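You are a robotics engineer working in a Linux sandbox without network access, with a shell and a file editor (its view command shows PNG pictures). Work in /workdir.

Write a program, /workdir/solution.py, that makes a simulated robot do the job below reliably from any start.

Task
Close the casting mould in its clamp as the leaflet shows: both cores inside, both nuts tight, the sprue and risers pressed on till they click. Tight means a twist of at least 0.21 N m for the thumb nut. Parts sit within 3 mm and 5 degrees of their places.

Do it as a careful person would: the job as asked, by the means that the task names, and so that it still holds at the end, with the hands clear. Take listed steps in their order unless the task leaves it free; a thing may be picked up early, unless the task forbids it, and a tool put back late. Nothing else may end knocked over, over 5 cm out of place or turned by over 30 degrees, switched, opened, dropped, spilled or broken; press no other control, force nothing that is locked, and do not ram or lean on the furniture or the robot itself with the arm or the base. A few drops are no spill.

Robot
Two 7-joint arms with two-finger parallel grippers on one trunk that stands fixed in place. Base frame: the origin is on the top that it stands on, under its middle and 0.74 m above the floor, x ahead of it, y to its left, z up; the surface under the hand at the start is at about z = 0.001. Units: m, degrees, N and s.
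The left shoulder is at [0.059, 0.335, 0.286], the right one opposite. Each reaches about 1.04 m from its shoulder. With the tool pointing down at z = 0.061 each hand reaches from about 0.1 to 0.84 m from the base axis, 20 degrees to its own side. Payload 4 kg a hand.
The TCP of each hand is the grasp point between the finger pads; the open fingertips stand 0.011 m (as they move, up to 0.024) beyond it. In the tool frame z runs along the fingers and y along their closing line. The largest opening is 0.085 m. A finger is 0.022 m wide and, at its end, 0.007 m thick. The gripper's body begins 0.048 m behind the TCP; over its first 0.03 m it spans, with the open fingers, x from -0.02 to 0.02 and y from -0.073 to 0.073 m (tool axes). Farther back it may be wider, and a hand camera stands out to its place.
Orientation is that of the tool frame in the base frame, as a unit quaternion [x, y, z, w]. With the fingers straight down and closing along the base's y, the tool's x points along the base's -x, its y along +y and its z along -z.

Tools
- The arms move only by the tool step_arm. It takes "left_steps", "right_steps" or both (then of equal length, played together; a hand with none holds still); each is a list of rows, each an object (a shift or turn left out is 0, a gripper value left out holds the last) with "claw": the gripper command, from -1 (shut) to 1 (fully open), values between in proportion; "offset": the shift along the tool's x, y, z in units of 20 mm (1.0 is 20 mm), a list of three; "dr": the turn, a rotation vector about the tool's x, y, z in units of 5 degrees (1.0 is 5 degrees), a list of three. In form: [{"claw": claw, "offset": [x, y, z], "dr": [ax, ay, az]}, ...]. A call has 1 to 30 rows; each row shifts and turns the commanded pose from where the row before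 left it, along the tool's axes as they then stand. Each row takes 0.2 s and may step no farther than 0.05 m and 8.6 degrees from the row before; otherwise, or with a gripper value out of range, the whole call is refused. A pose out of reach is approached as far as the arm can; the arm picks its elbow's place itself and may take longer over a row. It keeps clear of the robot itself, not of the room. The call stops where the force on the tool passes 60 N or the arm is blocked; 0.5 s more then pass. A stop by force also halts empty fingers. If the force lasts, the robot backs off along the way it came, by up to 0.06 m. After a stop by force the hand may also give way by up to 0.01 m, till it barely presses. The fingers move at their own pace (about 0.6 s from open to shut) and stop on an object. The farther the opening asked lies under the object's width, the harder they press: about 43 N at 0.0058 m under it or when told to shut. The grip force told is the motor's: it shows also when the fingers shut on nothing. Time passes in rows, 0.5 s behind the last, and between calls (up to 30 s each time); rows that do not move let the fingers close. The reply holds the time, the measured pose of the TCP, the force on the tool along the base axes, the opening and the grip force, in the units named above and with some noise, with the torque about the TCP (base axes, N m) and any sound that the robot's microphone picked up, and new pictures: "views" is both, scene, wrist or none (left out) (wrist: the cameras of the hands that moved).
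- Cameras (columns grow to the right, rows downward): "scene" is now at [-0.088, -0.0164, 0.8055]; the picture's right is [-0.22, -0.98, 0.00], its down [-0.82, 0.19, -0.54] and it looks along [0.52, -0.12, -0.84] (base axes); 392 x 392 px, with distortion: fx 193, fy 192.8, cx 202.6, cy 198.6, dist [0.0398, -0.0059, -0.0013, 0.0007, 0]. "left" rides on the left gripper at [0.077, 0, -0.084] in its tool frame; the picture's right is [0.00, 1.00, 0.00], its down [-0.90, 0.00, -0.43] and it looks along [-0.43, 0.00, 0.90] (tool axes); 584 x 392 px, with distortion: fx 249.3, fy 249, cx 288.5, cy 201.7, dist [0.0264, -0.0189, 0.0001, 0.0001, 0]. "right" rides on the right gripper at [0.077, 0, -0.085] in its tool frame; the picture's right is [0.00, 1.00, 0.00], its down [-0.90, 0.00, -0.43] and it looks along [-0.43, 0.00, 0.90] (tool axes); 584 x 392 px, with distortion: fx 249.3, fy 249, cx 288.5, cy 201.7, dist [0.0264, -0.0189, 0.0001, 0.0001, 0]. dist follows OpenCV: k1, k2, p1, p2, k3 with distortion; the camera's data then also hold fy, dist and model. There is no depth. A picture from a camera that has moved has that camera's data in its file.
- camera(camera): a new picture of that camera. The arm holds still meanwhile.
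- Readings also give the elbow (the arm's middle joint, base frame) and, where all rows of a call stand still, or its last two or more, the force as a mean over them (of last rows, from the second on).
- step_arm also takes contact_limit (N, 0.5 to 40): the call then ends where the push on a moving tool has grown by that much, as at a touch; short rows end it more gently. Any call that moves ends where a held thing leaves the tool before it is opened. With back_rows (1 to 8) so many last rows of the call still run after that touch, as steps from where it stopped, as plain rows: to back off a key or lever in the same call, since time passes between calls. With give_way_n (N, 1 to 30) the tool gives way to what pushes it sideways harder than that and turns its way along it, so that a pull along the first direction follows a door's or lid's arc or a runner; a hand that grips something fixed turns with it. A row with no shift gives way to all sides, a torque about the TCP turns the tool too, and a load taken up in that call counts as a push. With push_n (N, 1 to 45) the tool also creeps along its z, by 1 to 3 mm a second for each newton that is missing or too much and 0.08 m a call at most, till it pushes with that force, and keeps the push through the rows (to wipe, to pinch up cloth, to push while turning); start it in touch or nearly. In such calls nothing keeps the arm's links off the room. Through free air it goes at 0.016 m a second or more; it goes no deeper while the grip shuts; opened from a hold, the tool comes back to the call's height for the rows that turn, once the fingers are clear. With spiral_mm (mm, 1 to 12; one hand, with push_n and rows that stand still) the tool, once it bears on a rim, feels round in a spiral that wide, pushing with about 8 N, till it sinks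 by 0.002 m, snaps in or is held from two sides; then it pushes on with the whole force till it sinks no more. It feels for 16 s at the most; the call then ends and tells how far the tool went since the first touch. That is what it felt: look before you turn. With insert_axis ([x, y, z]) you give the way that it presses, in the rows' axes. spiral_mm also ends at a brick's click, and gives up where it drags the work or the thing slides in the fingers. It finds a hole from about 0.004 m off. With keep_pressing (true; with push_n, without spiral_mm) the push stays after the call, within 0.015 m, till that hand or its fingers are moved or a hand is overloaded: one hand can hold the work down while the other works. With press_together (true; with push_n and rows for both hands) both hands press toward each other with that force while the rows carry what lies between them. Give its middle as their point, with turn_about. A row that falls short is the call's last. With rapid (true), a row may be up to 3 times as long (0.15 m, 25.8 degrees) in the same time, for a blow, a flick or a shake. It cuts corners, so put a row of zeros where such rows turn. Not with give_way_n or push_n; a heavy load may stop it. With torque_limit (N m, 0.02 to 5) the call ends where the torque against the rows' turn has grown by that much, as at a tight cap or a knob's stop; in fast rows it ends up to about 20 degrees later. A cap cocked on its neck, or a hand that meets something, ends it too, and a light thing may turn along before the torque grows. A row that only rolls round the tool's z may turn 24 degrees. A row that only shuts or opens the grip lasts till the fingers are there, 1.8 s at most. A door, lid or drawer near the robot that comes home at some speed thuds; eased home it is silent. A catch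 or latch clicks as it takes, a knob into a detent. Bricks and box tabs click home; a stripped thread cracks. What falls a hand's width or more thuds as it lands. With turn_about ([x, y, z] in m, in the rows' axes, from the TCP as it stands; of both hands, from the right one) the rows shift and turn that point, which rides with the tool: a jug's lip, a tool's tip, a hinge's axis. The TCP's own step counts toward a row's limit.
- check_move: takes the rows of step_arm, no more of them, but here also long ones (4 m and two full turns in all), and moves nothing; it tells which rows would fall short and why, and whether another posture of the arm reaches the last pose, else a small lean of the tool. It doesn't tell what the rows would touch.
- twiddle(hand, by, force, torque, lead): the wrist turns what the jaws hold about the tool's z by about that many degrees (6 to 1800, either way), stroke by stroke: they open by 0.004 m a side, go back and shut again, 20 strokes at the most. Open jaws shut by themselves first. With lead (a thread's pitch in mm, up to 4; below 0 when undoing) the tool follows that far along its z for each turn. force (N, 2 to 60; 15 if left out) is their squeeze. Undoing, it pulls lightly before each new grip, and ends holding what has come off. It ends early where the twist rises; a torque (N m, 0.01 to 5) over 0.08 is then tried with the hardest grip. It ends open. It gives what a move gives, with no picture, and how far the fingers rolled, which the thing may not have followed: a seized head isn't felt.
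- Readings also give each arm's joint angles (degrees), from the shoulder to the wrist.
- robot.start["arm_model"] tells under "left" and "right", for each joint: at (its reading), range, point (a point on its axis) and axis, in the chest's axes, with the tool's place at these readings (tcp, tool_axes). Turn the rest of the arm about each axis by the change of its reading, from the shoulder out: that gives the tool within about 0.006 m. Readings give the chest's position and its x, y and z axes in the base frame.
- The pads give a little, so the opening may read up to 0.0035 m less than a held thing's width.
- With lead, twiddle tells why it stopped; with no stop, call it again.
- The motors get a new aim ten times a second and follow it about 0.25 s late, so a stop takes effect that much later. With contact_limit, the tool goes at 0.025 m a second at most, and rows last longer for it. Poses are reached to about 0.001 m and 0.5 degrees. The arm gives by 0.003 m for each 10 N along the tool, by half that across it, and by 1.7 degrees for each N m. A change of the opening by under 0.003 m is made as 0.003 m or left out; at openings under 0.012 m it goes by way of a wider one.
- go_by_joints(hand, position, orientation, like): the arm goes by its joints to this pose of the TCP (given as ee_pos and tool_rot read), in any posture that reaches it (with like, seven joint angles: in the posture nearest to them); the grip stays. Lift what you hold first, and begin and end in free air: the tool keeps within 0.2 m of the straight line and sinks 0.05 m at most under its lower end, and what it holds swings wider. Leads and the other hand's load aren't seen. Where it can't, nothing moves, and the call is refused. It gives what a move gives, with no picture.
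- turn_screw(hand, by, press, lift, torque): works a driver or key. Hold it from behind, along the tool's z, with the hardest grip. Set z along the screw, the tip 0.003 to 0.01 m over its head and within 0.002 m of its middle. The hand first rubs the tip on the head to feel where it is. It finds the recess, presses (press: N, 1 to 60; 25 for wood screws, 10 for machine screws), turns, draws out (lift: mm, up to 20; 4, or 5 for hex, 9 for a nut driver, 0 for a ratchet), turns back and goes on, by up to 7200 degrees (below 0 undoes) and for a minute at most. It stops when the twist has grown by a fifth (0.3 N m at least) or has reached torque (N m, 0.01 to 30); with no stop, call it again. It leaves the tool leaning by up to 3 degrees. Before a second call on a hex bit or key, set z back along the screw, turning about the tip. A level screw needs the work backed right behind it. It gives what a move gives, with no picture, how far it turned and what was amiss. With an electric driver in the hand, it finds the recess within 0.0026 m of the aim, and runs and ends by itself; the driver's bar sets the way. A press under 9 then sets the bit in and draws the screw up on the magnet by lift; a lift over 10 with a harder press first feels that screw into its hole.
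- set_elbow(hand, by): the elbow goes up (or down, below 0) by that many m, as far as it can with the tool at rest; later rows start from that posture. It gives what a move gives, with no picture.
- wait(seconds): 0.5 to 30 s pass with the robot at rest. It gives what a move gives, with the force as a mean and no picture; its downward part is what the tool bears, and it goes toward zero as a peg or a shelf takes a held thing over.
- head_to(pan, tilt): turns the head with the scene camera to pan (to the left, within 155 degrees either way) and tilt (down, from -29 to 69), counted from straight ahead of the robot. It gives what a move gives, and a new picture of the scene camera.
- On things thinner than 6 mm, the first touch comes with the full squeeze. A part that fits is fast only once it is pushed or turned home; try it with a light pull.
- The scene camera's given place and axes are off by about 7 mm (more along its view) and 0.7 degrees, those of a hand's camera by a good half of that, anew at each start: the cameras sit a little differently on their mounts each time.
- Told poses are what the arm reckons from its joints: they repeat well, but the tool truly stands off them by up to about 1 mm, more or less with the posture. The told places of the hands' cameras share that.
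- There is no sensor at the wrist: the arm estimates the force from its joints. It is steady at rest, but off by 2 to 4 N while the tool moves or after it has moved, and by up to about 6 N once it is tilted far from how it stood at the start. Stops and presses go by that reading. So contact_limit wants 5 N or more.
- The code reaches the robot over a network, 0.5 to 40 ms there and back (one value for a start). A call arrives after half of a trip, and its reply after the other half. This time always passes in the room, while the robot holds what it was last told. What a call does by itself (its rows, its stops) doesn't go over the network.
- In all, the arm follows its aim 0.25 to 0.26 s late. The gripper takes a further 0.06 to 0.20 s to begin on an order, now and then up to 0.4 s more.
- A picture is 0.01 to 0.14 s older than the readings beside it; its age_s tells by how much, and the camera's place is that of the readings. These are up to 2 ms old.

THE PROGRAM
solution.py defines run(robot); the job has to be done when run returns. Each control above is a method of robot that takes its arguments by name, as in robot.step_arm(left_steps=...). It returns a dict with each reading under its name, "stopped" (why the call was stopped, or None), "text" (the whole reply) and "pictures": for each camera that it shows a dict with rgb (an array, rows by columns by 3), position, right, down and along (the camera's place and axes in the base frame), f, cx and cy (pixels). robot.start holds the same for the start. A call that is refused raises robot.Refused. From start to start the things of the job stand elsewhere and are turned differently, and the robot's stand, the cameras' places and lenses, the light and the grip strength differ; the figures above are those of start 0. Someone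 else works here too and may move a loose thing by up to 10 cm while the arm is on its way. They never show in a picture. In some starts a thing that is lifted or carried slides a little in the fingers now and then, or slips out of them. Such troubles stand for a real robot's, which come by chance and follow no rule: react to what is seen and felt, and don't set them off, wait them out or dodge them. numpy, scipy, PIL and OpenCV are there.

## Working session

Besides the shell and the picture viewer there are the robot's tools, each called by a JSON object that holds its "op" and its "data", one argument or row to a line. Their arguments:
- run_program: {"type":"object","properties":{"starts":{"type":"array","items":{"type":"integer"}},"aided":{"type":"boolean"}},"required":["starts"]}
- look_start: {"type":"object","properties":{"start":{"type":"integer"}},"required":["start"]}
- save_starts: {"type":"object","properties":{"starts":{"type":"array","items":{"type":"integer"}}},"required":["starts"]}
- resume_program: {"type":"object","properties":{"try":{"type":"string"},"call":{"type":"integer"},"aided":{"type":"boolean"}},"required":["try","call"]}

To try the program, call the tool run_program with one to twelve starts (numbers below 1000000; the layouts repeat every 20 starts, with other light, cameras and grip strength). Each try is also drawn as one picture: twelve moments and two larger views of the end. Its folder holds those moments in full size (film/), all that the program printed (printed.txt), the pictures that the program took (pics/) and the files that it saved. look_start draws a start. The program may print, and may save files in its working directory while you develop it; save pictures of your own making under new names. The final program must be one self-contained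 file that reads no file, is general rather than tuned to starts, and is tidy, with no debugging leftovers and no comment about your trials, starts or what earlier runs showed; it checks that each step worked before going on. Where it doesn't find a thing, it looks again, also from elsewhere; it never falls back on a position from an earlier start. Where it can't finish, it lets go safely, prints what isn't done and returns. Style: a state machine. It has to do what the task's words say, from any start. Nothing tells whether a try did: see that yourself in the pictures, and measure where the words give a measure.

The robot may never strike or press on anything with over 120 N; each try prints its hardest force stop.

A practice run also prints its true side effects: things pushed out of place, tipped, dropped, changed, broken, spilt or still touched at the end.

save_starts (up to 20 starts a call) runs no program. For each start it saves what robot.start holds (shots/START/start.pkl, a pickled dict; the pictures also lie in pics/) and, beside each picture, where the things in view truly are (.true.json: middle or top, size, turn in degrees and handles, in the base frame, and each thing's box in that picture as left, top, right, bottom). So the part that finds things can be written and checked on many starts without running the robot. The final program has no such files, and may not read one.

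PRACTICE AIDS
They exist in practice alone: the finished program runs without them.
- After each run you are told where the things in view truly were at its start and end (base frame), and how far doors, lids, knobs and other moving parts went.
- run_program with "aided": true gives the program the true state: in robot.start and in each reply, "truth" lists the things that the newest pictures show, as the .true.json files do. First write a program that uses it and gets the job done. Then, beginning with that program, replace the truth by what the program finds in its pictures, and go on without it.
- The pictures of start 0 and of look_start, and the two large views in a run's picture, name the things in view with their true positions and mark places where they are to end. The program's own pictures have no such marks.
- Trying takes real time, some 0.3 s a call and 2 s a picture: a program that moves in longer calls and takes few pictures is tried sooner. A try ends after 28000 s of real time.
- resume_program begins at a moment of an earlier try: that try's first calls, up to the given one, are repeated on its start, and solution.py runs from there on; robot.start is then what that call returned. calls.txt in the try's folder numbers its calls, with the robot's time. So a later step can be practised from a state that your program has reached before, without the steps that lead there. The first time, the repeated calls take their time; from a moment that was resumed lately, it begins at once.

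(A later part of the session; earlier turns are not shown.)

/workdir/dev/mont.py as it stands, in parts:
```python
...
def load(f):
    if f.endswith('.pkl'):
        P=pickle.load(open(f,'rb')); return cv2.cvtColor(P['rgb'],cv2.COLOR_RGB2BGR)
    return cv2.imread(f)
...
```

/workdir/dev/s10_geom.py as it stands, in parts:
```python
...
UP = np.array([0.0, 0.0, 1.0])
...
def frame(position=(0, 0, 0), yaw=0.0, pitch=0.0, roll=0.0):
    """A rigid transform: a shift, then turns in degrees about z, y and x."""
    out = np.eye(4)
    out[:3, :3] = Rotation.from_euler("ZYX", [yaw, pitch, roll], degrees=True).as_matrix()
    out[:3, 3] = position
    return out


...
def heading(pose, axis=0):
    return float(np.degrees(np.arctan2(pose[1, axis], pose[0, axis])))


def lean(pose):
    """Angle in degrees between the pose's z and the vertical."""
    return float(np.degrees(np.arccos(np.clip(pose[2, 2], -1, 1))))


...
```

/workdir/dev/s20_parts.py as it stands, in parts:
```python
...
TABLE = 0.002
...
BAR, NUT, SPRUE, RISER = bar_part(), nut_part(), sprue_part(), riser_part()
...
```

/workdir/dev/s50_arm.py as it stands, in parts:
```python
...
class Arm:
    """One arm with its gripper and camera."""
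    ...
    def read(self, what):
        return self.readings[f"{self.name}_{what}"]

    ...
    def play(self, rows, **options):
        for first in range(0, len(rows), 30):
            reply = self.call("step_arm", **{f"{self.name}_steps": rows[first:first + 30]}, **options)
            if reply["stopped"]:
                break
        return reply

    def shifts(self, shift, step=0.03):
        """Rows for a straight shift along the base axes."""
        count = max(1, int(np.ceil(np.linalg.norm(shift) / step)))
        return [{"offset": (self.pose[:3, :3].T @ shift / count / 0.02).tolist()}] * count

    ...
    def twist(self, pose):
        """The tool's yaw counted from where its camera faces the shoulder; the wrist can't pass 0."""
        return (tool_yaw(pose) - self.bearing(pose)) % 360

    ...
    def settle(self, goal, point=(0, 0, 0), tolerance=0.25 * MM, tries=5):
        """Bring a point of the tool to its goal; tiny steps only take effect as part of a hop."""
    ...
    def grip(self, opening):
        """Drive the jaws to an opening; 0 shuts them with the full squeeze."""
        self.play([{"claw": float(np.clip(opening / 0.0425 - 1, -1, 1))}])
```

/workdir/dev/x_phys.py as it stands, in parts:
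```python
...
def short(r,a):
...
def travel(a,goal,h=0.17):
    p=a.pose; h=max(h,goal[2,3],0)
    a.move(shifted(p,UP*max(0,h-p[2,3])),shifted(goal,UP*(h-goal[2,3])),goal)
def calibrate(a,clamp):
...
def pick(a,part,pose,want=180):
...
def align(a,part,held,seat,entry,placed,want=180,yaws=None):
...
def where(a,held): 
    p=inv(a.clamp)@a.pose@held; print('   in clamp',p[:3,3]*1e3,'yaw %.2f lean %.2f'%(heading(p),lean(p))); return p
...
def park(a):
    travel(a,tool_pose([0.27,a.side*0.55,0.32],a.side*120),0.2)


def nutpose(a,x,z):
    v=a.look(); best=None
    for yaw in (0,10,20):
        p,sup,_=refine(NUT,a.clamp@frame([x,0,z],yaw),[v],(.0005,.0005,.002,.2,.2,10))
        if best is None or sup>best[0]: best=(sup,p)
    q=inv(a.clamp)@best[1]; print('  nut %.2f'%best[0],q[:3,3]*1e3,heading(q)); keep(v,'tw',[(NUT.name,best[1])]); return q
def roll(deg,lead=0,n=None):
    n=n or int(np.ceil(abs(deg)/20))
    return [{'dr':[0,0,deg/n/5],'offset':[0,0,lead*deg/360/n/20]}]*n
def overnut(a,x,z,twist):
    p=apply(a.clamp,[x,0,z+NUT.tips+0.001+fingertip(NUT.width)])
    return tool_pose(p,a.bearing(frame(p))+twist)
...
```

```bash
cd /workdir; cat dev/s20_parts.py dev/s30_view.py
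```

```text
# ---------------------------------------------------------------- the kit (sizes in mm)

TABLE = 0.002
DOWN = frame(pitch=180)


@dataclass
class Part:
    name: str
    shape: Shape
    colour: str
    height: float
    width: float = 0.0   # between the jaws
    tips: float = 0.0    # height of the fingertips over the part's foot in a grip from above
    period: float = 180  # it looks the same after this turn about its z; 0 if it is round


def clamp_part():
    shape = Shape().solid(rectangle(164.3, 72.3), 0, 16, edges="top").rim(rectangle(81, 51), 16)
    for x in (1, -1):
        shape.solid(circle(7.7, 58 * x), 16, 81.3, edges="side top")
        for y in (1, -1):
            shape.rim(circle(8, 73 * x, 27 * y, sides=12), 16.5)
    return Part("clamp", shape, "white", 16 * MM)


def lower_part():
    shape = Shape().solid(rectangle(80, 50), 0, 24).rim(rectangle(45.8, 33.8), 24)
    for x in (1, -1):
        for y in (1, -1):
            shape.rim(rectangle(10.2, 10.2, 31.5 * x, 15 * y), 24)
    return Part("lower mould half", shape, "pink", 24 * MM, 50 * MM, 9 * MM)


def core_part():
    shape = Shape(1.2).solid(rectangle(11, 11), 0, 1, top=rectangle(13, 13), edges="")
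    shape.solid(rectangle(13, 13), 1, 22)
    shape.solid(rectangle(13, 13), 22, 23, top=rectangle(11, 11), edges="")
    return Part("core", shape, "white", 23 * MM, 13 * MM, 13.5 * MM, 90)


def upper_part():
    shape = Shape().solid(rectangle(72, 39), 0, 4.5, edges="").solid(rectangle(80, 50), 4.5, 28.5)
    shape.rim(circle(6.6), 28.5).rim(circle(3.1, 27, sides=8), 28.5).rim(circle(3.1, -27, sides=8), 28.5)
    return Part("upper mould half", shape, "blue", 28.5 * MM, 50 * MM, 11 * MM)


def bar_part():
    shape = Shape().solid(rectangle(144, 40), 0, 10).solid(circle(8.8), 10, 18)
    for x in (1, -1):
        shape.rim(circle(9.5, 58 * x), 10).solid(circle(5.9, 27 * x, sides=12), 10, 16.8)
    return Part("clamp bar", shape, "tan", 10 * MM, 40 * MM, 2.5 * MM)


def nut_part():
    knob = circle(29, sides=12) @ frame(yaw=15)[:2, :2]
    shape = Shape(1.5).solid(circle(16), 0, 5, edges="").solid(knob, 5, 16).rim(circle(8.1), 16)
    return Part("thumb nut", shape, "yellow", 16 * MM, 28 * MM, 7.5 * MM, 30)


def sprue_part():
    shape = Shape(1.5).solid(circle(20), 0, 10, edges="foot side").solid(circle(29), 10, 40)
    return Part("sprue", shape.rim(circle(23), 40), "yellow", 40 * MM, 29 * MM, 18 * MM, 0)


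def riser_part():
    shape = Shape(1.2).solid(circle(15.8), 0, 9).solid(circle(12.5), 9, 34, edges="side top")
    return Part("riser", shape, "red", 34 * MM, 12.5 * MM, 16 * MM, 0)


CLAMP, LOWER, CORE, UPPER = clamp_part(), lower_part(), core_part(), upper_part()
BAR, NUT, SPRUE, RISER = bar_part(), nut_part(), sprue_part(), riser_part()
PLATE = Shape().solid(rectangle(164.3, 72.3), 0, 16, edges="top")


def fingertip(opening):
    """How far the fingertips stand beyond the TCP."""
    return float(np.sqrt(0.05715 ** 2 - (opening / 2 - 0.0049) ** 2) - 0.0327)


@lru_cache(maxsize=None)
def finger_shape(opening):
    """Both fingers with their links, in the tool frame."""
    shape = Shape(1.0)
    half, tip = opening / 2 / MM, fingertip(opening) / MM
    for side in (1, -1):
        shape.solid(rectangle(22, 16, 0, side * (half + 8)), tip - 38, tip,
                    top=rectangle(22, 7.5, 0, side * (half + 3.75)), edges="")
        shape.solid(rectangle(40, 62, 0, side * 41), -70, tip - 36,
                    top=rectangle(38, 29, 0, side * (half + 15.5)), edges="")
    return shape


def hand_shape():
    """The wrist, the gripper's body and the cameras, in the tool frame."""
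    shape = Shape(4.0).solid(circle(98, sides=8), -350, -78, edges="")
    shape.solid(rectangle(68, 28, 68), -115, -79, edges="").solid(rectangle(30, 40, -44), -115, -78, edges="")
    return shape.solid(rectangle(52, 96, 60), -170, -133, edges="")


HAND = hand_shape()


# ---------------------------------------------------------------- pictures and edge fitting

class View:
    """A picture with its camera; a hand's view also knows the tool's pose and the fingers."""

    def __init__(self, picture, tool=None, opening=None):
        self.rgb = np.asarray(picture["rgb"])
        self.smooth = cv2.GaussianBlur(self.rgb.astype(np.float32), (0, 0), 0.7)
        self.focal = np.array([picture["f"], picture.get("fy", picture["f"])])
        self.centre = np.array([picture["cx"], picture["cy"]])
        self.dist = np.array(picture.get("dist", np.zeros(5)), float)
        u, _, v = np.linalg.svd(np.c_[picture["right"], picture["down"], picture["along"]])
        self.told = np.eye(4)
        self.told[:3, :3], self.told[:3, 3] = u @ v, picture["position"]
        self.camera = self.told
        self.tool = tool
        self.covers = [] if tool is None else [(finger_shape(round(opening, 3)), tool)]

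    @property
    def eye(self):
        return self.camera[:3, 3]

    def pixels(self, local):
        """Pixels of points given in the camera's frame."""
        x, y = (local[..., :2] / np.maximum(local[..., 2:], 1e-3)).clip(-2, 2).T
        k1, k2, p1, p2, k3 = self.dist
        r2 = x * x + y * y
        radial = 1 + r2 * (k1 + r2 * (k2 + r2 * k3))
        bent = np.array([x * radial + 2 * p1 * x * y + p2 * (r2 + 2 * x * x),
                         y * radial + p1 * (r2 + 2 * y * y) + 2 * p2 * x * y]).T
        return bent * self.focal + self.centre

    def project(self, points):
        return self.pixels(apply(inv(self.camera), points))

    def on_level(self, pixels, z):
        """Where the rays through the pixels meet the level z."""
        matrix = np.array([[self.focal[0], 0, self.centre[0]], [0, self.focal[1], self.centre[1]], [0, 0, 1]])
        flat = cv2.undistortPoints(np.array(pixels, float).reshape(-1, 1, 2), matrix, self.dist)[:, 0]
        rays = np.c_[flat, np.ones(len(flat))] @ self.camera[:3, :3].T
        return self.eye + rays * ((z - self.eye[2]) / np.minimum(rays[:, 2], -0.05))[:, None]

    def inside(self, pixels, border=3):
        size = np.array(self.rgb.shape[1::-1])
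        return ((pixels >= border) & (pixels <= size - 1 - border)).all(-1)

    def shows(self, points, covers=()):
        """Which points lie in the picture and behind neither the fingers nor the covers."""
        local = apply(inv(self.camera), points)
        shown = self.inside(self.pixels(local)) & (local[:, 2] > 0.02)
        for shape, pose in [*self.covers, *covers]:
            back = inv(pose)
            shown &= ~shape.hides(apply(back, points), apply(back, self.eye), 0.8 * MM)
        return shown

    def colours(self, pixels, image=None):
        """The picture sampled at an array (rows, columns, 2) of pixels."""
        return cv2.remap(self.smooth if image is None else image, pixels.astype(np.float32), None,
                         cv2.INTER_LINEAR, borderMode=cv2.BORDER_REPLICATE)

    def edges_near(self, pixels, normals, reach):
        """For each pixel, the offset along its normal of the likeliest edge, and its strength."""
        offsets = np.arange(-reach - 1.5, reach + 1.6, 0.5)
        lines = pixels[:, None] + offsets[:, None] * normals[:, None]
        sideways = (normals[:, ::-1] * [1, -1])[:, None]
        profile = sum(self.colours(lines + k * sideways) for k in (-1, 0, 1)) / 3
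        slope = np.linalg.norm(profile[:, 2:] - profile[:, :-2], axis=2)
        before, here, after = slope[:, :-2], slope[:, 1:-1], slope[:, 2:]
        peaks = np.where((here >= before) & (here > after), here, 0)
        best = np.argmax(np.sqrt(peaks) * np.exp(-0.5 * (offsets[2:-2] / reach) ** 2), axis=1)
        a, b, c = (part[np.arange(len(best)), best] for part in (before, here, after))
        fine = 0.25 * (a - c) / np.minimum(a - 2 * b + c, -1e-6)
        return offsets[2:-2][best] + fine.clip(-0.25, 0.25), peaks[np.arange(len(best)), best]


class Sighting:
    """The edges that one view shows of one shape near an assumed pose."""

    def __init__(self, view, shape, pose, camera, covers, reach):
        local = inv(camera) @ pose
        index = shape.seen_from(inv(local)[:3, 3])
        index = index[view.shows(apply(view.camera @ local, shape.samples[index, :3]), covers)]
        points, tangents = shape.samples[index, :3], shape.samples[index, 3:6]
        pixels = view.pixels(apply(local, points))
        along = view.pixels(apply(local, points + tangents * MM)) - pixels
        self.view, self.index = view, index
        self.normals = unit(along[:, ::-1] * [1, -1])
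        self.found, self.weights = pixels, np.zeros(len(index))
        if len(index):
            offsets, strength = view.edges_near(pixels, self.normals, reach)
            self.found = pixels + offsets[:, None] * self.normals
            self.weights = np.clip((strength - 2) / 10, 0, 1)

    def misses(self, shape, pose, camera):
        pixels = self.view.pixels(apply(inv(camera) @ pose, shape.samples[self.index, :3]))
        return ((pixels - self.found) * self.normals).sum(1)


def fit(model, spread, reaches=(5, 3, 2, 1.5), covers=()):
    """Adjust parameters, from zero, until the model's edges lie on the pictured ones.

    model(x) lists (view, shape, pose, camera); spread is how far each parameter may be off.
    Returns the parameters and the share of the expected edges that were met.
    """
    spread = np.array(spread, float)
    x, support = np.zeros(len(spread)), 0.0
    for reach in reaches:
        sightings = [Sighting(*item, covers, reach) for item in model(x * spread)]
        weights = np.concatenate([s.weights for s in sightings])
        if len(weights) < 8:
            return x * spread, 0.0

        def misses(at):
            return np.concatenate([s.misses(*item[1:]) for s, item in zip(sightings, model(at * spread))])

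        miss = misses(x)
        slopes = np.array([(misses(x + step) - miss) / 1e-3 for step in np.eye(len(x)) * 1e-3]).T
        for scale in np.array([0.8, 0.5, 0.3, 0.3]) * reach:
            trust = weights / (1 + (miss / scale) ** 2) ** 2
            step = -np.linalg.solve(slopes.T * trust @ slopes + np.eye(len(x)), slopes.T @ (trust * miss) + x)
            x, miss = x + step, miss + slopes @ step
        support = float(np.mean(np.minimum(2 * weights, 1) * (np.abs(miss) < 1)))
    return x * spread, support
```

```bash
cd /workdir; cat dev/s50_arm.py dev/x_phys.py
```

```text
# ---------------------------------------------------------------- arms

class Trouble(Exception):
    """A step did not go as planned."""


def tool_pose(position, yaw, tilt=0.0):
    """The tool pointing down, its camera toward the robot at yaw 0; tilt raises the camera's side."""
    return frame(position, yaw, tilt) @ DOWN


def tool_yaw(pose):
    return heading(pose, 1) - 90


class Arm:
    """One arm with its gripper and camera."""

    def __init__(self, robot, readings, name):
        self.robot, self.readings, self.name = robot, readings, name
        self.side = 1 if name == "left" else -1
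        self.shoulder = np.array(readings["chest position"]) + readings["arm_model"][name]["point"][1]
        self.mount = np.eye(4)  # correction of the camera's told pose
        self.clamp = None       # the clamp's pose as this arm's camera finds it

    def read(self, what):
        return self.readings[f"{self.name}_{what}"]

    @property
    def pose(self):
        out = np.eye(4)
        out[:3, :3] = Rotation.from_quat(self.read("tool_rot")).as_matrix()
        out[:3, 3] = self.read("ee_pos")
        return out

    def call(self, method, **arguments):
        reply = getattr(self.robot, method)(**arguments)
        self.readings.update(reply)
        return reply

    def look(self):
        picture = self.call("camera", camera=self.name)["pictures"][self.name]
        view = View(picture, self.pose, self.read("opening"))
        view.camera = view.told @ self.mount
        return view

    def rows(self, poses):
        """The rows that lead from the first pose through the others."""
        return [{"offset": (apply(inv(a), b[:3, 3]) / 0.02).tolist(), "dr": (turn_between(a, b) / 5).tolist()}
                for a, b in zip(poses, poses[1:])]

    def play(self, rows, **options):
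        for first in range(0, len(rows), 30):
            reply = self.call("step_arm", **{f"{self.name}_steps": rows[first:first + 30]}, **options)
            if reply["stopped"]:
                break
        return reply

    def shifts(self, shift, step=0.03):
        """Rows for a straight shift along the base axes."""
        count = max(1, int(np.ceil(np.linalg.norm(shift) / step)))
        return [{"offset": (self.pose[:3, :3].T @ shift / count / 0.02).tolist()}] * count

    def bearing(self, pose):
        offset = pose[:2, 3] - self.shoulder[:2]
        return float(np.degrees(np.arctan2(offset[1], offset[0])))

    def twist(self, pose):
        """The tool's yaw counted from where its camera faces the shoulder; the wrist can't pass 0."""
        return (tool_yaw(pose) - self.bearing(pose)) % 360

    def reaches(self, pose):
        span = np.linalg.norm(apply(pose, [0, 0, -0.31]) - self.shoulder)
        return 0.265 < span < 0.71 and 25 < self.twist(pose) < 335

    def line(self, start, goal, twist=None, step=0.035):
        """Poses from start to goal, turning the way that the wrist allows."""
        twist = self.twist(start) if twist is None else twist
        first, last = self.bearing(start) + twist, self.bearing(goal) + self.twist(goal)
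        a, b = frame(yaw=-first) @ start, frame(yaw=-last) @ goal
        rest, shift = turn_between(a, b), goal[:3, 3] - start[:3, 3]
        count = int(max(np.linalg.norm(shift) / step, (abs(last - first) + np.linalg.norm(rest)) / 8)) + 1
        poses = []
        for share in np.arange(1, count + 1) / count:
            pose = frame(yaw=first + share * (last - first)) @ a @ nudge(np.r_[0, 0, 0, rest * share])
            pose[:3, 3] = start[:3, 3] + share * shift
            poses.append(pose)
        return poses

    def path(self, *goals, step=0.035):
        """Poses from the present one through the goals."""
        poses = [self.pose]
        by_joint = 180 - self.side * self.read("joint angles")[6]
        twist = by_joint + wrap(self.twist(self.pose) - by_joint)
        for goal in goals:
            poses += self.line(poses[-1], goal, twist, step)
            twist = None
        return poses

    def move(self, *goals, step=0.035, **options):
        reply = self.play(self.rows(self.path(*goals, step=step)) + [{}], **options)
        short = np.linalg.norm(self.pose[:3, 3] - goals[-1][:3, 3])
        if reply["stopped"] or short > 0.006 or np.linalg.norm(turn_between(self.pose, goals[-1])) > 3:
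            raise Trouble(f"the {self.name} arm fell short of its goal ({reply['stopped']})")

    def settle(self, goal, point=(0, 0, 0), tolerance=0.25 * MM, tries=5):
        """Bring a point of the tool to its goal; tiny steps only take effect as part of a hop."""
        for _ in range(tries):
            pose = self.pose
            error, turn = apply(goal, point) - apply(pose, point), turn_between(pose, goal)
            if np.linalg.norm(error[:2]) < tolerance and abs(error[2]) < 0.8 * MM and np.linalg.norm(turn) < 0.45:
                return
            if np.linalg.norm(error) < 1.2 * MM and np.linalg.norm(turn) < 0.7:
                goal_now = pose @ nudge(0.7 * np.r_[apply(inv(pose), goal[:3, 3]), turn])
            else:
                goal_now = goal
            hop = UP * 3 * MM
            self.play(self.rows([pose, shifted(pose, hop), shifted(goal_now, hop),
                                 shifted(goal_now, hop / 2), goal_now]))

    def grip(self, opening):
        """Drive the jaws to an opening; 0 shuts them with the full squeeze."""
        self.play([{"claw": float(np.clip(opening / 0.0425 - 1, -1, 1))}])

import pickle,sys,os
np.set_printoptions(precision=2,suppress=True,linewidth=170)
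NPIC=[0]
def keep(view,name,items=()):
    pickle.dump(dict(rgb=view.rgb,focal=view.focal,centre=view.centre,dist=view.dist,told=view.told,camera=view.camera,tool=view.tool,items=items),open(f'v{NPIC[0]:03d}_{name}.pkl','wb')); NPIC[0]+=1
def short(r,a):
    extra=[l[:250] for l in r['text'].split('\n') if not l.startswith(('left_','right_','chest','head','t:')) and 'joints allow' not in l]
    print('   ',np.array(a.read('ee_pos'))*1e3,'F',a.read('force'),'T',a.read('ft_torque'),'op',a.read('opening'),a.read('finger_force'),'t',r['t'],extra)
def refine(part,pose,views,spread=(.003,.003,.001,.3,.3,4),reaches=(5,3,2,1.5),covers=()):
    x,sup=fit(lambda x:[(v,part.shape,pose@nudge(x),v.camera) for v in views],spread,reaches,covers)
    return pose@nudge(x),sup,x*[1e3,1e3,1e3,1,1,1]
def travel(a,goal,h=0.17):
    p=a.pose; h=max(h,goal[2,3],0)
    a.move(shifted(p,UP*max(0,h-p[2,3])),shifted(goal,UP*(h-goal[2,3])),goal)
def calibrate(a,clamp):
    views=[]
    for w,z,t in ((50,.15,0),(135,.12,0),(225,.15,0),(310,.12,0)):
        pos=clamp[:3,3]+[0,0,z]; yaw=a.bearing(clamp)+w
        g=tool_pose(pos,yaw,t); g=g@frame([-0.02,0,0])
        travel(a,g,0.12); views.append(a.look())
    for shape,reaches in ((PLATE,(12,8,5,3)),(CLAMP.shape,(3,2,1.5))):
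        m=a.mount
        x,sup=fit(lambda x:[(v,shape,clamp@nudge([x[6],x[7],0,0,0,x[8]]),v.told@m@nudge(x)) for v in views],[.004]*3+[.4]*3+[.005,.005,3],reaches)
        a.mount=m@nudge(x); clamp=clamp@nudge([x[6],x[7],0,0,0,x[8]])
    print('calib',a.name,sup,a.mount[:3,3]*1e3,turn_between(np.eye(4),a.mount),clamp[:3,3]*1e3,heading(clamp))
    a.clamp=clamp
def pick(a,part,pose,want=180):
    per=part.period or 15
    c=[pose@frame([0,0,part.tips+fingertip(part.width)],k)@DOWN for k in np.arange(0,360,per)]
    g=min(c,key=lambda g:abs(a.twist(g)-want)-1e5*min(.005,gap(finger_shape(part.width+0.014),g,CLAMP.shape,a.clamp),gap(HAND,g,CLAMP.shape,a.clamp))+1e3*(not a.reaches(g))+1e3*(apply(g,[.1,0,-.1])[0]>.49))
    rel=inv(pose)@g
    a.grip(part.width+0.014)
    hi=part.height-part.tips+0.02
    travel(a,shifted(g@frame([-0.05,0,0]),UP*(hi+0.005))); v1=a.look()
    a.move(shifted(g,UP*hi)); v2=a.look()
    pose,sup,x=refine(part,pose,[v1,v2]); print(' found',part.name,'%.2f'%sup,x,pose[:3,3]*1e3)
    keep(v1,'a',[(part.name,pose)]);keep(v2,'b',[(part.name,pose)])
    g=frame(pose[:3,3],heading(pose))@rel
    a.settle(shifted(g,UP*hi),tolerance=.0005)
    a.move(g,step=0.008); a.settle(g,tolerance=.0005,tries=2); r=a.play([{}]); short(r,a)
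    def chk(n):
        v=a.look(); p,sup,x=refine(part,pose,[v],(.0015,.0015,.0005,1.5,1.5,1.5)); print(' ',n,'%.2f'%sup,x); keep(v,n,[(part.name,p)])
    r=a.play([{'claw':-1}]); r=a.play([{}]); short(r,a)
    held=inv(a.pose)@pose
    a.play(a.shifts(UP*0.02,0.01)+[{}]); v=a.look()
    p,sup,x=refine(part,a.pose@held,[v],(.0015,.0015,.0005,1.5,1.5,1.5)); held=inv(v.tool)@p
    print(' held %.2f'%sup,x,held[:3,3]*1e3,turn_between(DOWN,held)); keep(v,'held',[(part.name,p)])
    return held
def align(a,part,held,seat,entry,placed,want=180,yaws=None):
    per=part.period or 15
    c=[a.clamp@seat@frame(yaw=k) for k in np.arange(0,360,per)]
    goal=min(c,key=lambda g:abs(a.twist(g@inv(held))-want))
    rel=inv(a.clamp)@goal
    tool=shifted(goal@inv(held),UP*(entry+0.003))
    h=0.105+apply(held,[0,0,0])[2]
    travel(a,tool,max(h,tool[2,3])); v=a.look()
    covers=[(CLAMP.shape,a.clamp)]
    clamp=a.clamp
    p,sup,x=refine(part,v.tool@held,[v],(.0015,.0015,.0005,1.5,1.5,1.5),(3,2,1.5),covers=[(q.shape,clamp@s) for q,s in placed]+covers); held=inv(v.tool)@p
    print(' held %.2f'%sup,x,held[:3,3]*1e3,turn_between(DOWN,held))
    covers=[(part.shape,p)]
    things=[(CLAMP,np.eye(4))]+placed
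    for i,(q,s) in enumerate(things):
        pp,sup,x=refine(q,clamp@s,[v],(.001,.001,.001,.1,.1,.5),(3,2,1.5),covers=covers+[(q2.shape,clamp@s2) for j,(q2,s2) in enumerate(things) if j!=i]); print('   sees',q.name,'%.2f'%sup,x)
    keep(v,'hover',[(part.name,p)]+[(q.name,clamp@s) for q,s in things])
    tool=shifted(goal@inv(held),UP*(entry+0.002))
    a.settle(tool,held[:3,3]); print('   settled',(apply(a.pose,held[:3,3])-apply(tool,held[:3,3]))*1e3,turn_between(a.pose,tool))
    return held
def where(a,held): 
    p=inv(a.clamp)@a.pose@held; print('   in clamp',p[:3,3]*1e3,'yaw %.2f lean %.2f'%(heading(p),lean(p))); return p
def insert(a,held,depth,expect):
    r=a.play(a.shifts(-UP*(depth+0.005),0.002),contact_limit=6); short(r,a); p=where(a,held)
    if p[2,3]>expect+0.002:
        r=a.play([{}]*3,push_n=10,spiral_mm=3); short(r,a); p=where(a,held)
def release(a,part,held):
    p=a.pose@held
    a.grip(part.width+0.012); r=a.play([{}]); short(r,a)
    a.play(a.shifts(UP*0.04,0.01)+[{}]); v=a.look()
    p,sup,x=refine(part,p,[v],(.002,.002,.002,2,2,2)); q=inv(a.clamp)@p; keep(v,'done',[(part.name,p)])
    print(' placed %.2f'%sup,q[:3,3]*1e3,'yaw %.2f lean %.2f'%(heading(q),lean(q)))
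    return q
def park(a):
    travel(a,tool_pose([0.27,a.side*0.55,0.32],a.side*120),0.2)


def nutpose(a,x,z):
    v=a.look(); best=None
    for yaw in (0,10,20):
        p,sup,_=refine(NUT,a.clamp@frame([x,0,z],yaw),[v],(.0005,.0005,.002,.2,.2,10))
        if best is None or sup>best[0]: best=(sup,p)
    q=inv(a.clamp)@best[1]; print('  nut %.2f'%best[0],q[:3,3]*1e3,heading(q)); keep(v,'tw',[(NUT.name,best[1])]); return q
def roll(deg,lead=0,n=None):
    n=n or int(np.ceil(abs(deg)/20))
    return [{'dr':[0,0,deg/n/5],'offset':[0,0,lead*deg/360/n/20]}]*n
def overnut(a,x,z,twist):
    p=apply(a.clamp,[x,0,z+NUT.tips+0.001+fingertip(NUT.width)])
    return tool_pose(p,a.bearing(frame(p))+twist)
def rundown(a,x,z,zend):
    while z>zend+1e-4:
        deg=min(240,(z-zend)/.00125*360)
        a.grip(0.038)
        g=overnut(a,x,z,300); a.move(g); a.settle(g,tolerance=.0005,tries=2)
        r=a.play([{'claw':.025/.0425-1}]); short(r,a)
        r=a.play(roll(deg,1.25),torque_limit=0.35); short(r,a); print('    twist',a.twist(a.pose),lean(a.pose))
        z-=deg/360*.00125
        if r['stopped']: break
    a.grip(0.038); a.play([{}])
    return nutpose(a,x,z)
def run(robot):
    R=dict(robot.start)
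    L=Arm(robot,R,'left'); A=Arm(robot,R,'right')
    A.mount,A.clamp,pl=pickle.load(open('/workdir/runs/007_start0/state.pkl','rb'))
    L.mount=nudge([-.000634,.004245,.002024,.079,-.022,-.015]); L.clamp=A.clamp
    placed=[(BAR,pl[-1][1])]
    for a,pose,x in ((A,frame([.433,-.127,TABLE],-89-15),-.058),(L,frame([.235,-.205,TABLE],119-15),.058)):
        held=pick(a,NUT,pose)
        held=align(a,NUT,held,frame([x,0,.068]),.0133,placed,want=220)
        r=a.play(a.shifts(-UP*0.012,0.002),contact_limit=6); short(r,a); p=where(a,held)
        r=a.play([{}]*3,push_n=5); short(r,a); p=where(a,held)
        r=a.play(roll(120,1.25),torque_limit=0.35); short(r,a); p=where(a,held)
        a.grip(0.038); a.play([{}]); q=nutpose(a,x,p[2,3])
        q=rundown(a,x,q[2,3],.0688)
        if a is A: park(a)
    x=.058
    g=overnut(a,x,.0685,300); a.move(g); a.settle(g); r=a.play([{'claw':-1}]); short(r,a)
    for i in range(20):
        r=a.play(roll(14,1.25)+[{}]); print(i*14+14,'%.1f'%a.twist(a.pose),a.read('ft_torque'),a.read('force'),a.read('opening'),r.get('sound'))
        if abs(a.read('ft_torque')[2])>0.5: break
    a.grip(0.038); r=a.play([{}]); short(r,a); nutpose(a,x,.068)
```

```bash
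cd /workdir; cat dev/show.py dev/mont.py dev/lib0.py dev/lib1.py tab.py; ls shots/0 shots/0/pics runs/009_start0 runs/007_start0 | head -120; cat shots/0/pics/*scene.true.json | head -c 3000
```

```text
import pickle,sys,glob
sys.path.insert(0,'/workdir/dev')
exec(''.join(open(f'/workdir/dev/{f}.py').read() for f in ('s10_geom','s20_parts','s30_view')))
from mont import mont
PARTS={p.name:p for p in (CLAMP,LOWER,CORE,UPPER,BAR,NUT,SPRUE,RISER)}
def loadv(f):
    d=pickle.load(open(f,'rb')); t=d['told']
    v=View(dict(rgb=d['rgb'],f=d['focal'][0],fy=d['focal'][1],cx=d['centre'][0],cy=d['centre'][1],dist=d['dist'],right=t[:3,0],down=t[:3,1],along=t[:3,2],position=t[:3,3]),d['tool'],d.get('opening',0.05))
    v.camera=d['camera']; v.items=d['items']; v.name=f.split('/')[-1][:-4]; return v
def overlay(v,items,size=380,pad=14,full=False,marks=True):
    P=[]
    for n,pose in items:
        sh=PARTS[n].shape; P.append(v.project(apply(pose,sh.samples[sh.seen_from(apply(inv(pose),v.eye)),:3])))
    if full or not P: x0,y0,x1,y1=0,0,*v.rgb.shape[1::-1]
    else:
        x0,y0=np.maximum(P[0].min(0)-pad,0).astype(int);x1,y1=(P[0].max(0)+pad).astype(int)
    im=v.rgb[y0:y1,x0:x1,::-1]
    if im.size==0: return np.zeros((size,size,3),np.uint8)
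    s=size/max(im.shape[:2]); im=cv2.resize(im,None,fx=s,fy=s,interpolation=cv2.INTER_CUBIC)
    if marks:
      for i,px in enumerate(P):
        for p in px[::1 if s>2 else 2]: cv2.circle(im,tuple(np.round(((p-[x0,y0]+.5)*s-.5)*16).astype(int)),10,(255,255,0) if i==0 else (0,255,0),-1,cv2.LINE_AA,4)
    im=cv2.rotate(im,cv2.ROTATE_180); cv2.putText(im,getattr(v,'name',''),(3,14),0,0.45,(0,255,255),1); return im
if __name__=='__main__':
    import argparse
    a=argparse.ArgumentParser();a.add_argument('f',nargs='+');a.add_argument('-o',default='/workdir/a.png');a.add_argument('-c',type=int,default=4);a.add_argument('-s',type=int,default=340);a.add_argument('-p',type=int,default=20);a.add_argument('-F',action='store_true');a.add_argument('-n',action='store_true')
    a=a.parse_args(); vs=[loadv(f) for f in a.f]
    mont([overlay(v,v.items,a.s,a.p,a.F,not a.n) for v in vs],a.o,a.c,rot=False)
import cv2,sys,numpy as np,pickle
def load(f):
    if f.endswith('.pkl'):
        P=pickle.load(open(f,'rb')); return cv2.cvtColor(P['rgb'],cv2.COLOR_RGB2BGR)
    return cv2.imread(f)
def mont(files,out,cols=2,scale=1,crop=None,rot=True,label=True):
    ims=[]
    for f in files:
        im=load(f) if isinstance(f,str) else f
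        if crop: im=im[crop[1]:crop[3],crop[0]:crop[2]]
        if rot: im=cv2.rotate(im,cv2.ROTATE_180)
        im=cv2.resize(im,None,fx=scale,fy=scale,interpolation=cv2.INTER_CUBIC)
        if label and isinstance(f,str): cv2.putText(im,f.split('/')[-1][:-4],(3,14),0,0.5,(0,255,255),1)
        ims.append(im)
    H=max(i.shape[0] for i in ims);W=max(i.shape[1] for i in ims)
    ims=[cv2.copyMakeBorder(i,0,H-i.shape[0],0,W-i.shape[1],cv2.BORDER_CONSTANT) for i in ims]
    while len(ims)%cols: ims.append(np.zeros_like(ims[0]))
    cv2.imwrite(out,np.vstack([np.hstack(ims[i:i+cols]) for i in range(0,len(ims),cols)]))
if __name__=='__main__':
    import argparse
    a=argparse.ArgumentParser();a.add_argument('f',nargs='+');a.add_argument('-o',default='/workdir/a.png');a.add_argument('-c',type=int,default=2);a.add_argument('-s',type=float,default=1);a.add_argument('-k');a.add_argument('-n',action='store_true')
    a=a.parse_args()
    mont(a.f,a.o,a.c,a.s,list(map(int,a.k.split(','))) if a.k else None,not a.n)
import numpy as np, cv2, time, pickle, os
from scipy.spatial.transform import Rotation as Rot
def Rz(d): return Rot.from_euler('z',d,degrees=True).as_matrix()
def Ry(d): return Rot.from_euler('y',d,degrees=True).as_matrix()
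def Rx(d): return Rot.from_euler('x',d,degrees=True).as_matrix()
DOWN=np.diag([-1.,1,-1])
class Bot:
    def __init__(s,robot):
        s.r=robot; s.last=dict(robot.start); s.claw={'left':1.,'right':1.}; s.n=0
    def upd(s,rep):
        s.last.update(rep); return rep
    def pose(s,h):
        return np.array(s.last[h+'_ee_pos']),Rot.from_quat(s.last[h+'_tool_rot']).as_matrix()
    def rows(s,h,p,R,claw=None,step=0.04,dstep=8.0,frm=None):
        p0,R0=frm or s.pose(h)
        rv=Rot.from_matrix(R0.T@R).as_rotvec()
        n=int(max(1,np.ceil(np.linalg.norm(p-p0)/step),np.ceil(np.degrees(np.linalg.norm(rv))/dstep)))
        out=[]
        for i in range(n):
            Ri=R0@Rot.from_rotvec(rv*i/n).as_matrix()
            row={'offset':list(map(float,Ri.T@(p-p0)/n/0.02)),'dr':list(map(float,np.degrees(rv)/n/5))}
            if claw is not None: row['claw']=claw
            out.append(row)
        return out
    def move(s,h,p,R=None,claw=None,step=0.04,dstep=8.0,**kw):
        p=np.array(p,float)
        if R is None: R=s.pose(h)[1]
        rows=s.rows(h,p,R,claw,step,dstep)
        for i in range(0,len(rows),30):
            rep=s.upd(s.r.step_arm(**{h+'_steps':rows[i:i+30]},**kw))
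            if rep['stopped']: print('STOP',rep['stopped']);break
        q,Q=s.pose(h)
        print('move',h,np.round(p,4),'err',np.round((q-p)*1000,1),np.round(np.degrees(Rot.from_matrix(Q@R.T).as_rotvec()),2),'F',rep[h+'_force'],'J',rep[h+'_joint angles'],'t',rep['t'])
        return rep
    def pic(s,h,name=None):
        rep=s.upd(s.r.camera(camera=h))
        P=rep['pictures'][h]
        if h!='scene': P['tcp']=s.pose(h)
        P['truth']=rep.get('truth')
        pickle.dump(P,open(f'p{s.n:03d}_{name or h}.pkl','wb')); s.n+=1
        return P
    def camat(s,h,target,dist,R):
        cam=np.array([0.077,0,-0.0845]); al=np.array([-0.43,0,0.903])
        return np.array(target)-R@(cam+al*dist)
def yawR(psi,tilt=0): return Rz(psi)@Ry(-tilt)@DOWN
def still(b,h,n=2,**kw): return b.upd(b.r.step_arm(**{h+'_steps':[{}]*n},**kw))
def yawto(b,h,p,psi0,psi1,tilt=0):
    n=int(np.ceil(abs(psi1-psi0)/120)) or 1
    q,_=b.pose(h)
    for i in range(1,n+1):
        b.move(h,q+(np.array(p)-q)*i/n,yawR(psi0+(psi1-psi0)*i/n,tilt))
import json,pickle
for s in range(20):
    T={}
    for c in ['scene','left','right']:
        for t in json.load(open(f'shots/{s}/pics/000_{c}.true.json'))['things']:
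            T[(t['name'],tuple(t['centre']))]=t
    st=pickle.load(open(f'shots/{s}/start.pkl','rb'))
    print('==',s,st['left_ee_pos'],st['right_ee_pos'],st['head pan, tilt'],st['chest position'])
    for k,t in sorted(T.items()):
        if any(w in t['name'] for w in ['mould','core','clamp','nut','riser','sprue']):
            print('  %-17s %s y%5.0f t%3d %s'%(t['name'],t['centre'],t['yaw'],t['tilt'], t['size'] if s==0 else ''), {a:b for a,b in t.items() if a not in ('name','centre','yaw','tilt','size','box','foot_top_z')} or '')
runs/007_start0:
calls.txt
film
film.png
pics
printed.txt
solution.py
state.pkl
v000_a.pkl
v001_b.pkl
v002_open.pkl
v003_shut.pkl
v004_held.pkl
v005_hover.pkl
v006_done.pkl
v007_a.pkl
v008_b.pkl
v009_open.pkl
v010_shut.pkl
v011_held.pkl
v012_hover.pkl
v013_done.pkl
v014_a.pkl
v015_b.pkl
v016_open.pkl
v017_shut.pkl
v018_held.pkl
v019_hover.pkl
v020_done.pkl
v021_a.pkl
v022_b.pkl
v023_open.pkl
v024_shut.pkl
v025_held.pkl
v026_hover.pkl
v027_done.pkl
v028_a.pkl
v029_b.pkl
v030_open.pkl
v031_shut.pkl
v032_held.pkl
v033_hover.pkl
v034_done.pkl

runs/009_start0:
calls.txt
film
film.png
pics
printed.txt
solution.py
v000_a.pkl
v001_b.pkl
v002_held.pkl
v003_hover.pkl
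v004_tw.pkl
v005_tw.pkl
v006_a.pkl
v007_b.pkl
v008_held.pkl
v009_hover.pkl
v010_tw.pkl
v011_tw.pkl
v012_tw.pkl

shots/0:
pics
start.pkl

shots/0/pics:
000_left.json
000_left.png
000_left.true.json
000_right.json
000_right.png
000_right.true.json
000_scene.json
000_scene.png
000_scene.true.json
{"time_s": 0.0, "things": [{"name": "lower mould half", "centre": [0.232, 0.109, 0.014], "size": [0.08, 0.05, 0.024], "yaw": -102.0, "tilt": 0, "foot_top_z": [0.002, 0.026], "box": [146, 235, 168, 249]}, {"name": "window core", "centre": [0.329, 0.09, 0.014], "size": [0.013, 0.013, 0.023], "yaw": -66.0, "tilt": 0, "foot_top_z": [0.002, 0.025]}, {"name": "window core", "centre": [0.284, -0.008, 0.014], "size": [0.013, 0.013, 0.023], "yaw": -108.0, "tilt": 0, "foot_top_z": [0.002, 0.025]}, {"name": "upper mould half", "centre": [0.375, 0.165, 0.016], "size": [0.08, 0.05, 0.028], "yaw": 159.0, "tilt": 0, "foot_top_z": [0.002, 0.031], "box": [132, 205, 150, 224]}, {"name": "clamp bar", "centre": [0.216, -0.109, 0.011], "size": [0.144, 0.04, 0.018], "yaw": 13.0, "tilt": 0, "foot_top_z": [0.002, 0.02], "box": [197, 219, 220, 253]}, {"name": "thumb nut", "centre": [0.235, -0.205, 0.01], "size": [0.029, 0.029, 0.016], "yaw": 119.0, "tilt": 0, "foot_top_z": [0.002, 0.018], "box": [225, 223, 232, 230]}, {"name": "vent riser", "centre": [0.224, 0.021, 0.009], "size": [0.016, 0.016, 0.034], "yaw": -132.0, "tilt": 94, "foot_top_z": [0.0, 0.019], "box": [174, 236, 182, 243]}, {"name": "thumb nut", "centre": [0.433, -0.127, 0.01], "size": [0.029, 0.029, 0.016], "yaw": -89.0, "tilt": 0, "foot_top_z": [0.002, 0.018], "box": [199, 191, 205, 196]}, {"name": "vent riser", "centre": [0.419, -0.052, 0.009], "size": [0.016, 0.016, 0.034], "yaw": 176.0, "tilt": 94, "foot_top_z": [0.0, 0.019], "box": [186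, 195, 189, 203]}, {"name": "pouring sprue", "centre": [0.383, -0.233, 0.017], "size": [0.029, 0.029, 0.04], "yaw": -103.0, "tilt": 90, "foot_top_z": [0.002, 0.031], "box": [221, 195, 230, 201]}, {"name": "mould leaflet", "centre": [0.592, -0.005, 0.133], "size": [0.42, 0.193, 0.265], "yaw": -90.0, "tilt": 0, "foot_top_z": [0.0, 0.265], "box": [115, 119, 216, 196]}, {"name": "model coal wagon", "centre": [0.368, 0.325, 0.016], "size": [0.044, 0.024, 0.027], "yaw": -94.0, "tilt": 0, "foot_top_z": [0.002, 0.029], "box": [98, 219, 111, 227]}, {"name": "model railway signal", "centre": [0.443, 0.349, 0.028], "size": [0.022, 0.015, 0.052], "yaw": -90.0, "tilt": 0, "foot_top_z": [0.002, 0.054], "box": [94, 205, 104, 212]}, {"name": "loft floor", "centre": [0.393, -0.346, 0.019], "size": [0.116, 0.096, 0.034], "yaw": -87.0, "tilt": 0, "foot_top_z": [0.002, 0.036], "box": [232, 182, 262, 203]}, {"name": "sluice gate", "centre": [0.298, -0.326, 0.022], "size": [0.037, 0.01, 0.04], "yaw": -94.0, "tilt": 0, "foot_top_z": [0.002, 0.042], "box": [245, 205, 255, 211]}, {"name": "short stone wall", "centre": [0.228, -0.301, 0.026], "size": [0.059, 0.014, 0.048], "yaw": 0.0, "tilt": 0, "foot_top_z": [0.002, 0.05], "box": [246, 214, 255, 230]}]}
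```

View /workdir/start0/pics/000_scene.png

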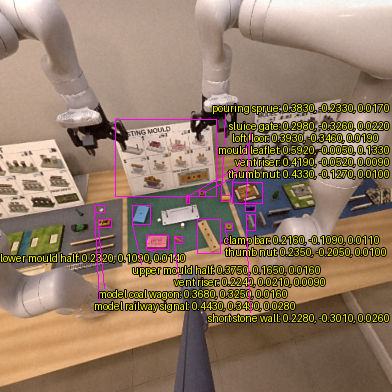

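View /workdir/start0/pics/000_right.png

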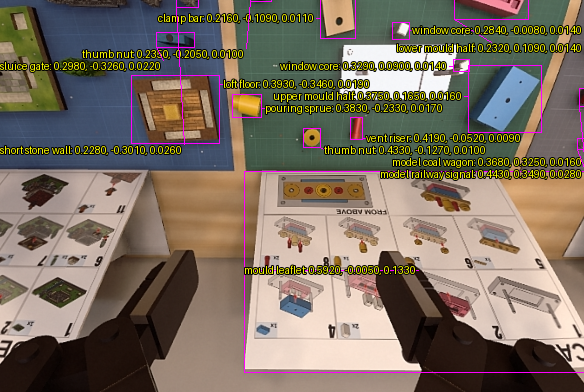

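```bash
cd /workdir; cat > /tmp/q.py <<'E'
import pickle,json,numpy as np
st=pickle.load(open('shots/0/start.pkl','rb'))
print({k:v for k,v in st['arm_model']['right'].items()})
print([k for k in st])
KIT=('lower mould half','upper mould half','window core','clamp bar','thumb nut','vent riser','pouring sprue')
def box(t):
    c=np.array(t['centre'][:2]);a=np.radians(t['yaw']);s=np.array(t['size'][:2])/2
    if t['tilt']>60: s=np.array([max(t['size'])]*2)/2*0.8
    R=np.array([[np.cos(a),-np.sin(a)],[np.sin(a),np.cos(a)]])
    g=np.array([[u,v] for u in np.linspace(-1,1,15) for v in np.linspace(-1,1,15)])
    return c+(g*s)@R.T
for s in range(20):
    T={}
    for c in ['scene','left','right']:
        for t in json.load(open(f'shots/{s}/pics/000_{c}.true.json'))['things']: T[(t['name'],tuple(t['centre']))]=t
    T=list(T.values()); kit=[t for t in T if t['name'] in KIT]; oth=[t for t in T if t['name'] not in KIT and 'leaflet' not in t['name']]
    lf=[t for t in T if t['name']=='mould leaflet']
    out=[]
    for k in kit:
        d=[(np.linalg.norm(box(k)[:,None]-box(o)[None],axis=2).min(),o) for o in oth]
        if d:
            d,o=min(d,key=lambda e:e[0])
            if d<0.04: out.append('%s-%s %.0f h%.0f'%(k['name'].split()[-1][:5],o['name'][:12],d*1e3,o['foot_top_z'][1]*1e3))
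    print(s,len(kit),'leaf',[(t['centre'][:2],t['yaw']) for t in lf],'maxh %.0f'%max([o['foot_top_z'][1]*1e3 for o in oth]+[0]),out)
E
python3 /tmp/q.py
```

```text
{'at': [-10.18, 17.94, -47.57, 81.55, 13.14, 86.24, 143.11], 'range': [[-175.0, 175.0], [-126.0, 126.0], [-175.0, 175.0], [2.0, 145.0], [-175.0, 175.0], [-117.0, 117.0], [-175.0, 175.0]], 'point': [[0.06, -0.33, -0.1283], [0.0591, -0.3353, 0.0], [0.1217, -0.353, 0.2002], [0.1818, -0.3594, 0.4018], [0.3446, -0.2297, 0.3895], [0.4291, -0.1662, 0.3826], [0.4289, -0.166, 0.2151]], 'axis': [[0.0, 0.0, 1.0], [0.1767, 0.9843, 0.0], [-0.3031, 0.0544, -0.9514], [-0.5719, 0.7882, 0.2273], [-0.7985, -0.5984, 0.0658], [-0.5997, 0.8002, 0.0005], [0.0005, -0.0002, 1.0]], 'slides': [False, False, False, False, False, False, False], 'tcp': [0.4288, -0.166, 0.0731], 'tool_axes': [[-1.0, 0.0008, 0.0005], [0.0008, 1.0, 0.0002], [-0.0005, 0.0002, -1.0]]}
['stopped', 'text', 't', 'left_ee_pos', 'left_tool_rot', 'left_force', 'left_ft_torque', 'left_opening', 'left_finger_force', 'left_joint angles', 'left_elbow', 'right_ee_pos', 'right_tool_rot', 'right_force', 'right_ft_torque', 'right_opening', 'right_finger_force', 'right_joint angles', 'right_elbow', 'chest position', 'chest axes', 'head pan, tilt', 'pictures', 'arm_model']
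0 10 leaf [([0.592, -0.005], -90.0)] maxh 54 ['sprue-loft floor 36 h36']
1 9 leaf [([0.548, 0.108], -89.0)] maxh 54 ['bar-short stone  35 h50']
2 10 leaf [([0.596, -0.009], -91.0)] maxh 54 []
3 10 leaf [([0.592, -0.005], -90.0)] maxh 54 []
4 10 leaf [([0.542, 0.045], -90.0)] maxh 54 []
5 10 leaf [([0.642, 0.045], -90.0)] maxh 54 []
6 10 leaf [([0.601, -0.132], -90.0)] maxh 76 ['nut-loft floor 18 h36']
7 9 leaf [([0.6, -0.118], -90.0)] maxh 54 ['half-model coal w 28 h29']
8 10 leaf [([0.647, -0.011], -89.0)] maxh 76 []
9 10 leaf [([0.647, 0.117], -89.0)] maxh 54 []
10 10 leaf [] maxh 76 []
11 10 leaf [([0.642, 0.045], -90.0)] maxh 50 []
12 10 leaf [([0.598, -0.007], -90.0)] maxh 54 []
13 10 leaf [([0.597, 0.01], -89.0)] maxh 54 ['nut-sluice gate 33 h42']
14 9 leaf [([0.592, -0.105], -90.0)] maxh 76 []
15 10 leaf [([0.549, 0.036], -91.0)] maxh 54 []
16 10 leaf [([0.547, 0.089], -89.0)] maxh 54 []
17 10 leaf [([0.594, 0.06], -90.0)] maxh 54 []
18 10 leaf [([0.642, 0.045], -90.0)] maxh 54 []
19 9 leaf [] maxh 54 ['half-long brick p 40 h21']
```

```bash
cd /workdir; python3 - <<'E'
s=open('dev/x_phys.py').read()
s=s[:s.index('def rundown')]
s=s.replace("def calibrate(a,clamp):","def calibrate(a,clamp,covers=(),zz=0):").replace("pos=clamp[:3,3]+[0,0,z]","pos=clamp[:3,3]+[0,0,z+zz]").replace("[.004]*3+[.4]*3+[.005,.005,3],reaches)","[.004]*3+[.4]*3+[.005,.005,3],reaches,covers)")
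open('dev/x_base.py','w').write(s)
E
cat > dev/x_nut.py <<'E'
def stroke(a,deg,limit=0.4):
    r=a.play([{'claw':.025/.0425-1}]); op=a.read('opening'),a.read('finger_force')
    r=a.play(roll(deg,1.25,int(np.ceil(deg/23))),torque_limit=limit)
    print('   stroke',op,'tw %.0f lean %.1f'%(a.twist(a.pose),180-lean(a.pose)),a.read('ft_torque'),a.read('force'),r['t'],r['stopped'])
    return r
def rundown(a,x,z,zend):
    while z>zend+1e-4:
        deg=min(270,(z-zend)/.00125*360)
        a.grip(0.036)
        g=overnut(a,x,z,315); 
        back=(315-a.twist(a.pose))
        a.play(roll(-back,0,int(np.ceil(abs(back)/23))+1)); a.settle(g,tolerance=.0005,tries=2)
        r=stroke(a,deg)
        z-=deg/360*.00125
        if r['stopped']: break
    a.grip(0.038); a.play([{}])
    return nutpose(a,x,z)
def run(robot):
    R=dict(robot.start)
    L=Arm(robot,R,'left'); A=Arm(robot,R,'right')
    A.mount,A.clamp,pl=pickle.load(open('/workdir/runs/007_start0/state.pkl','rb'))
    placed=[(BAR,pl[-1][1])]
    for a,pose,x in ((A,frame([.433,-.127,TABLE],-89-15),-.058),(L,frame([.235,-.205,TABLE],119-15),.058)):
        if a is L:
            park(A); calibrate(L,A.clamp,[(q.shape,A.clamp@s) for q,s in pl],0.0)
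            print('A clamp',A.clamp[:3,3]*1e3,heading(A.clamp))
        held=pick(a,NUT,pose)
        held=align(a,NUT,held,frame([x,0,.068]),.0133,placed,want=220)
        r=a.play(a.shifts(-UP*0.012,0.002),contact_limit=6); short(r,a); p=where(a,held)
        if p[2,3]>.078:
            r=a.play([{}]*3,push_n=8,spiral_mm=3); short(r,a); p=where(a,held)
        r=a.play([{}]*3,push_n=5); short(r,a); p=where(a,held)
        r=a.play(roll(120,1.25),torque_limit=0.35); short(r,a); p=where(a,held)
        a.grip(0.038); a.play([{}]); q=nutpose(a,x,p[2,3])
        q=rundown(a,x,q[2,3],.0688)
    pickle.dump((A.mount,A.clamp,L.mount,L.clamp,pl),open('state.pkl','wb'))
    for x in (.058,-.058):
        g=overnut(a,x,.0685,315); travel(a,g,0.125); a.settle(g); r=a.play([{'claw':-1}]); short(r,a)
        for i in range(19):
            r=a.play(roll(15,1.25)+[{}]); print(i*15+15,'%.1f'%a.twist(a.pose),a.read('ft_torque'),a.read('force'),a.read('opening'),r.get('sound'))
            if abs(a.read('ft_torque')[2])>0.5: break
        a.grip(0.038); r=a.play([{}]); short(r,a); nutpose(a,x,.068)
E
cat dev/s10_geom.py dev/s20_parts.py dev/s30_view.py dev/s50_arm.py dev/x_base.py dev/x_nut.py > solution.py; python3 -c "import solution"
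```

```text
(no output)
```

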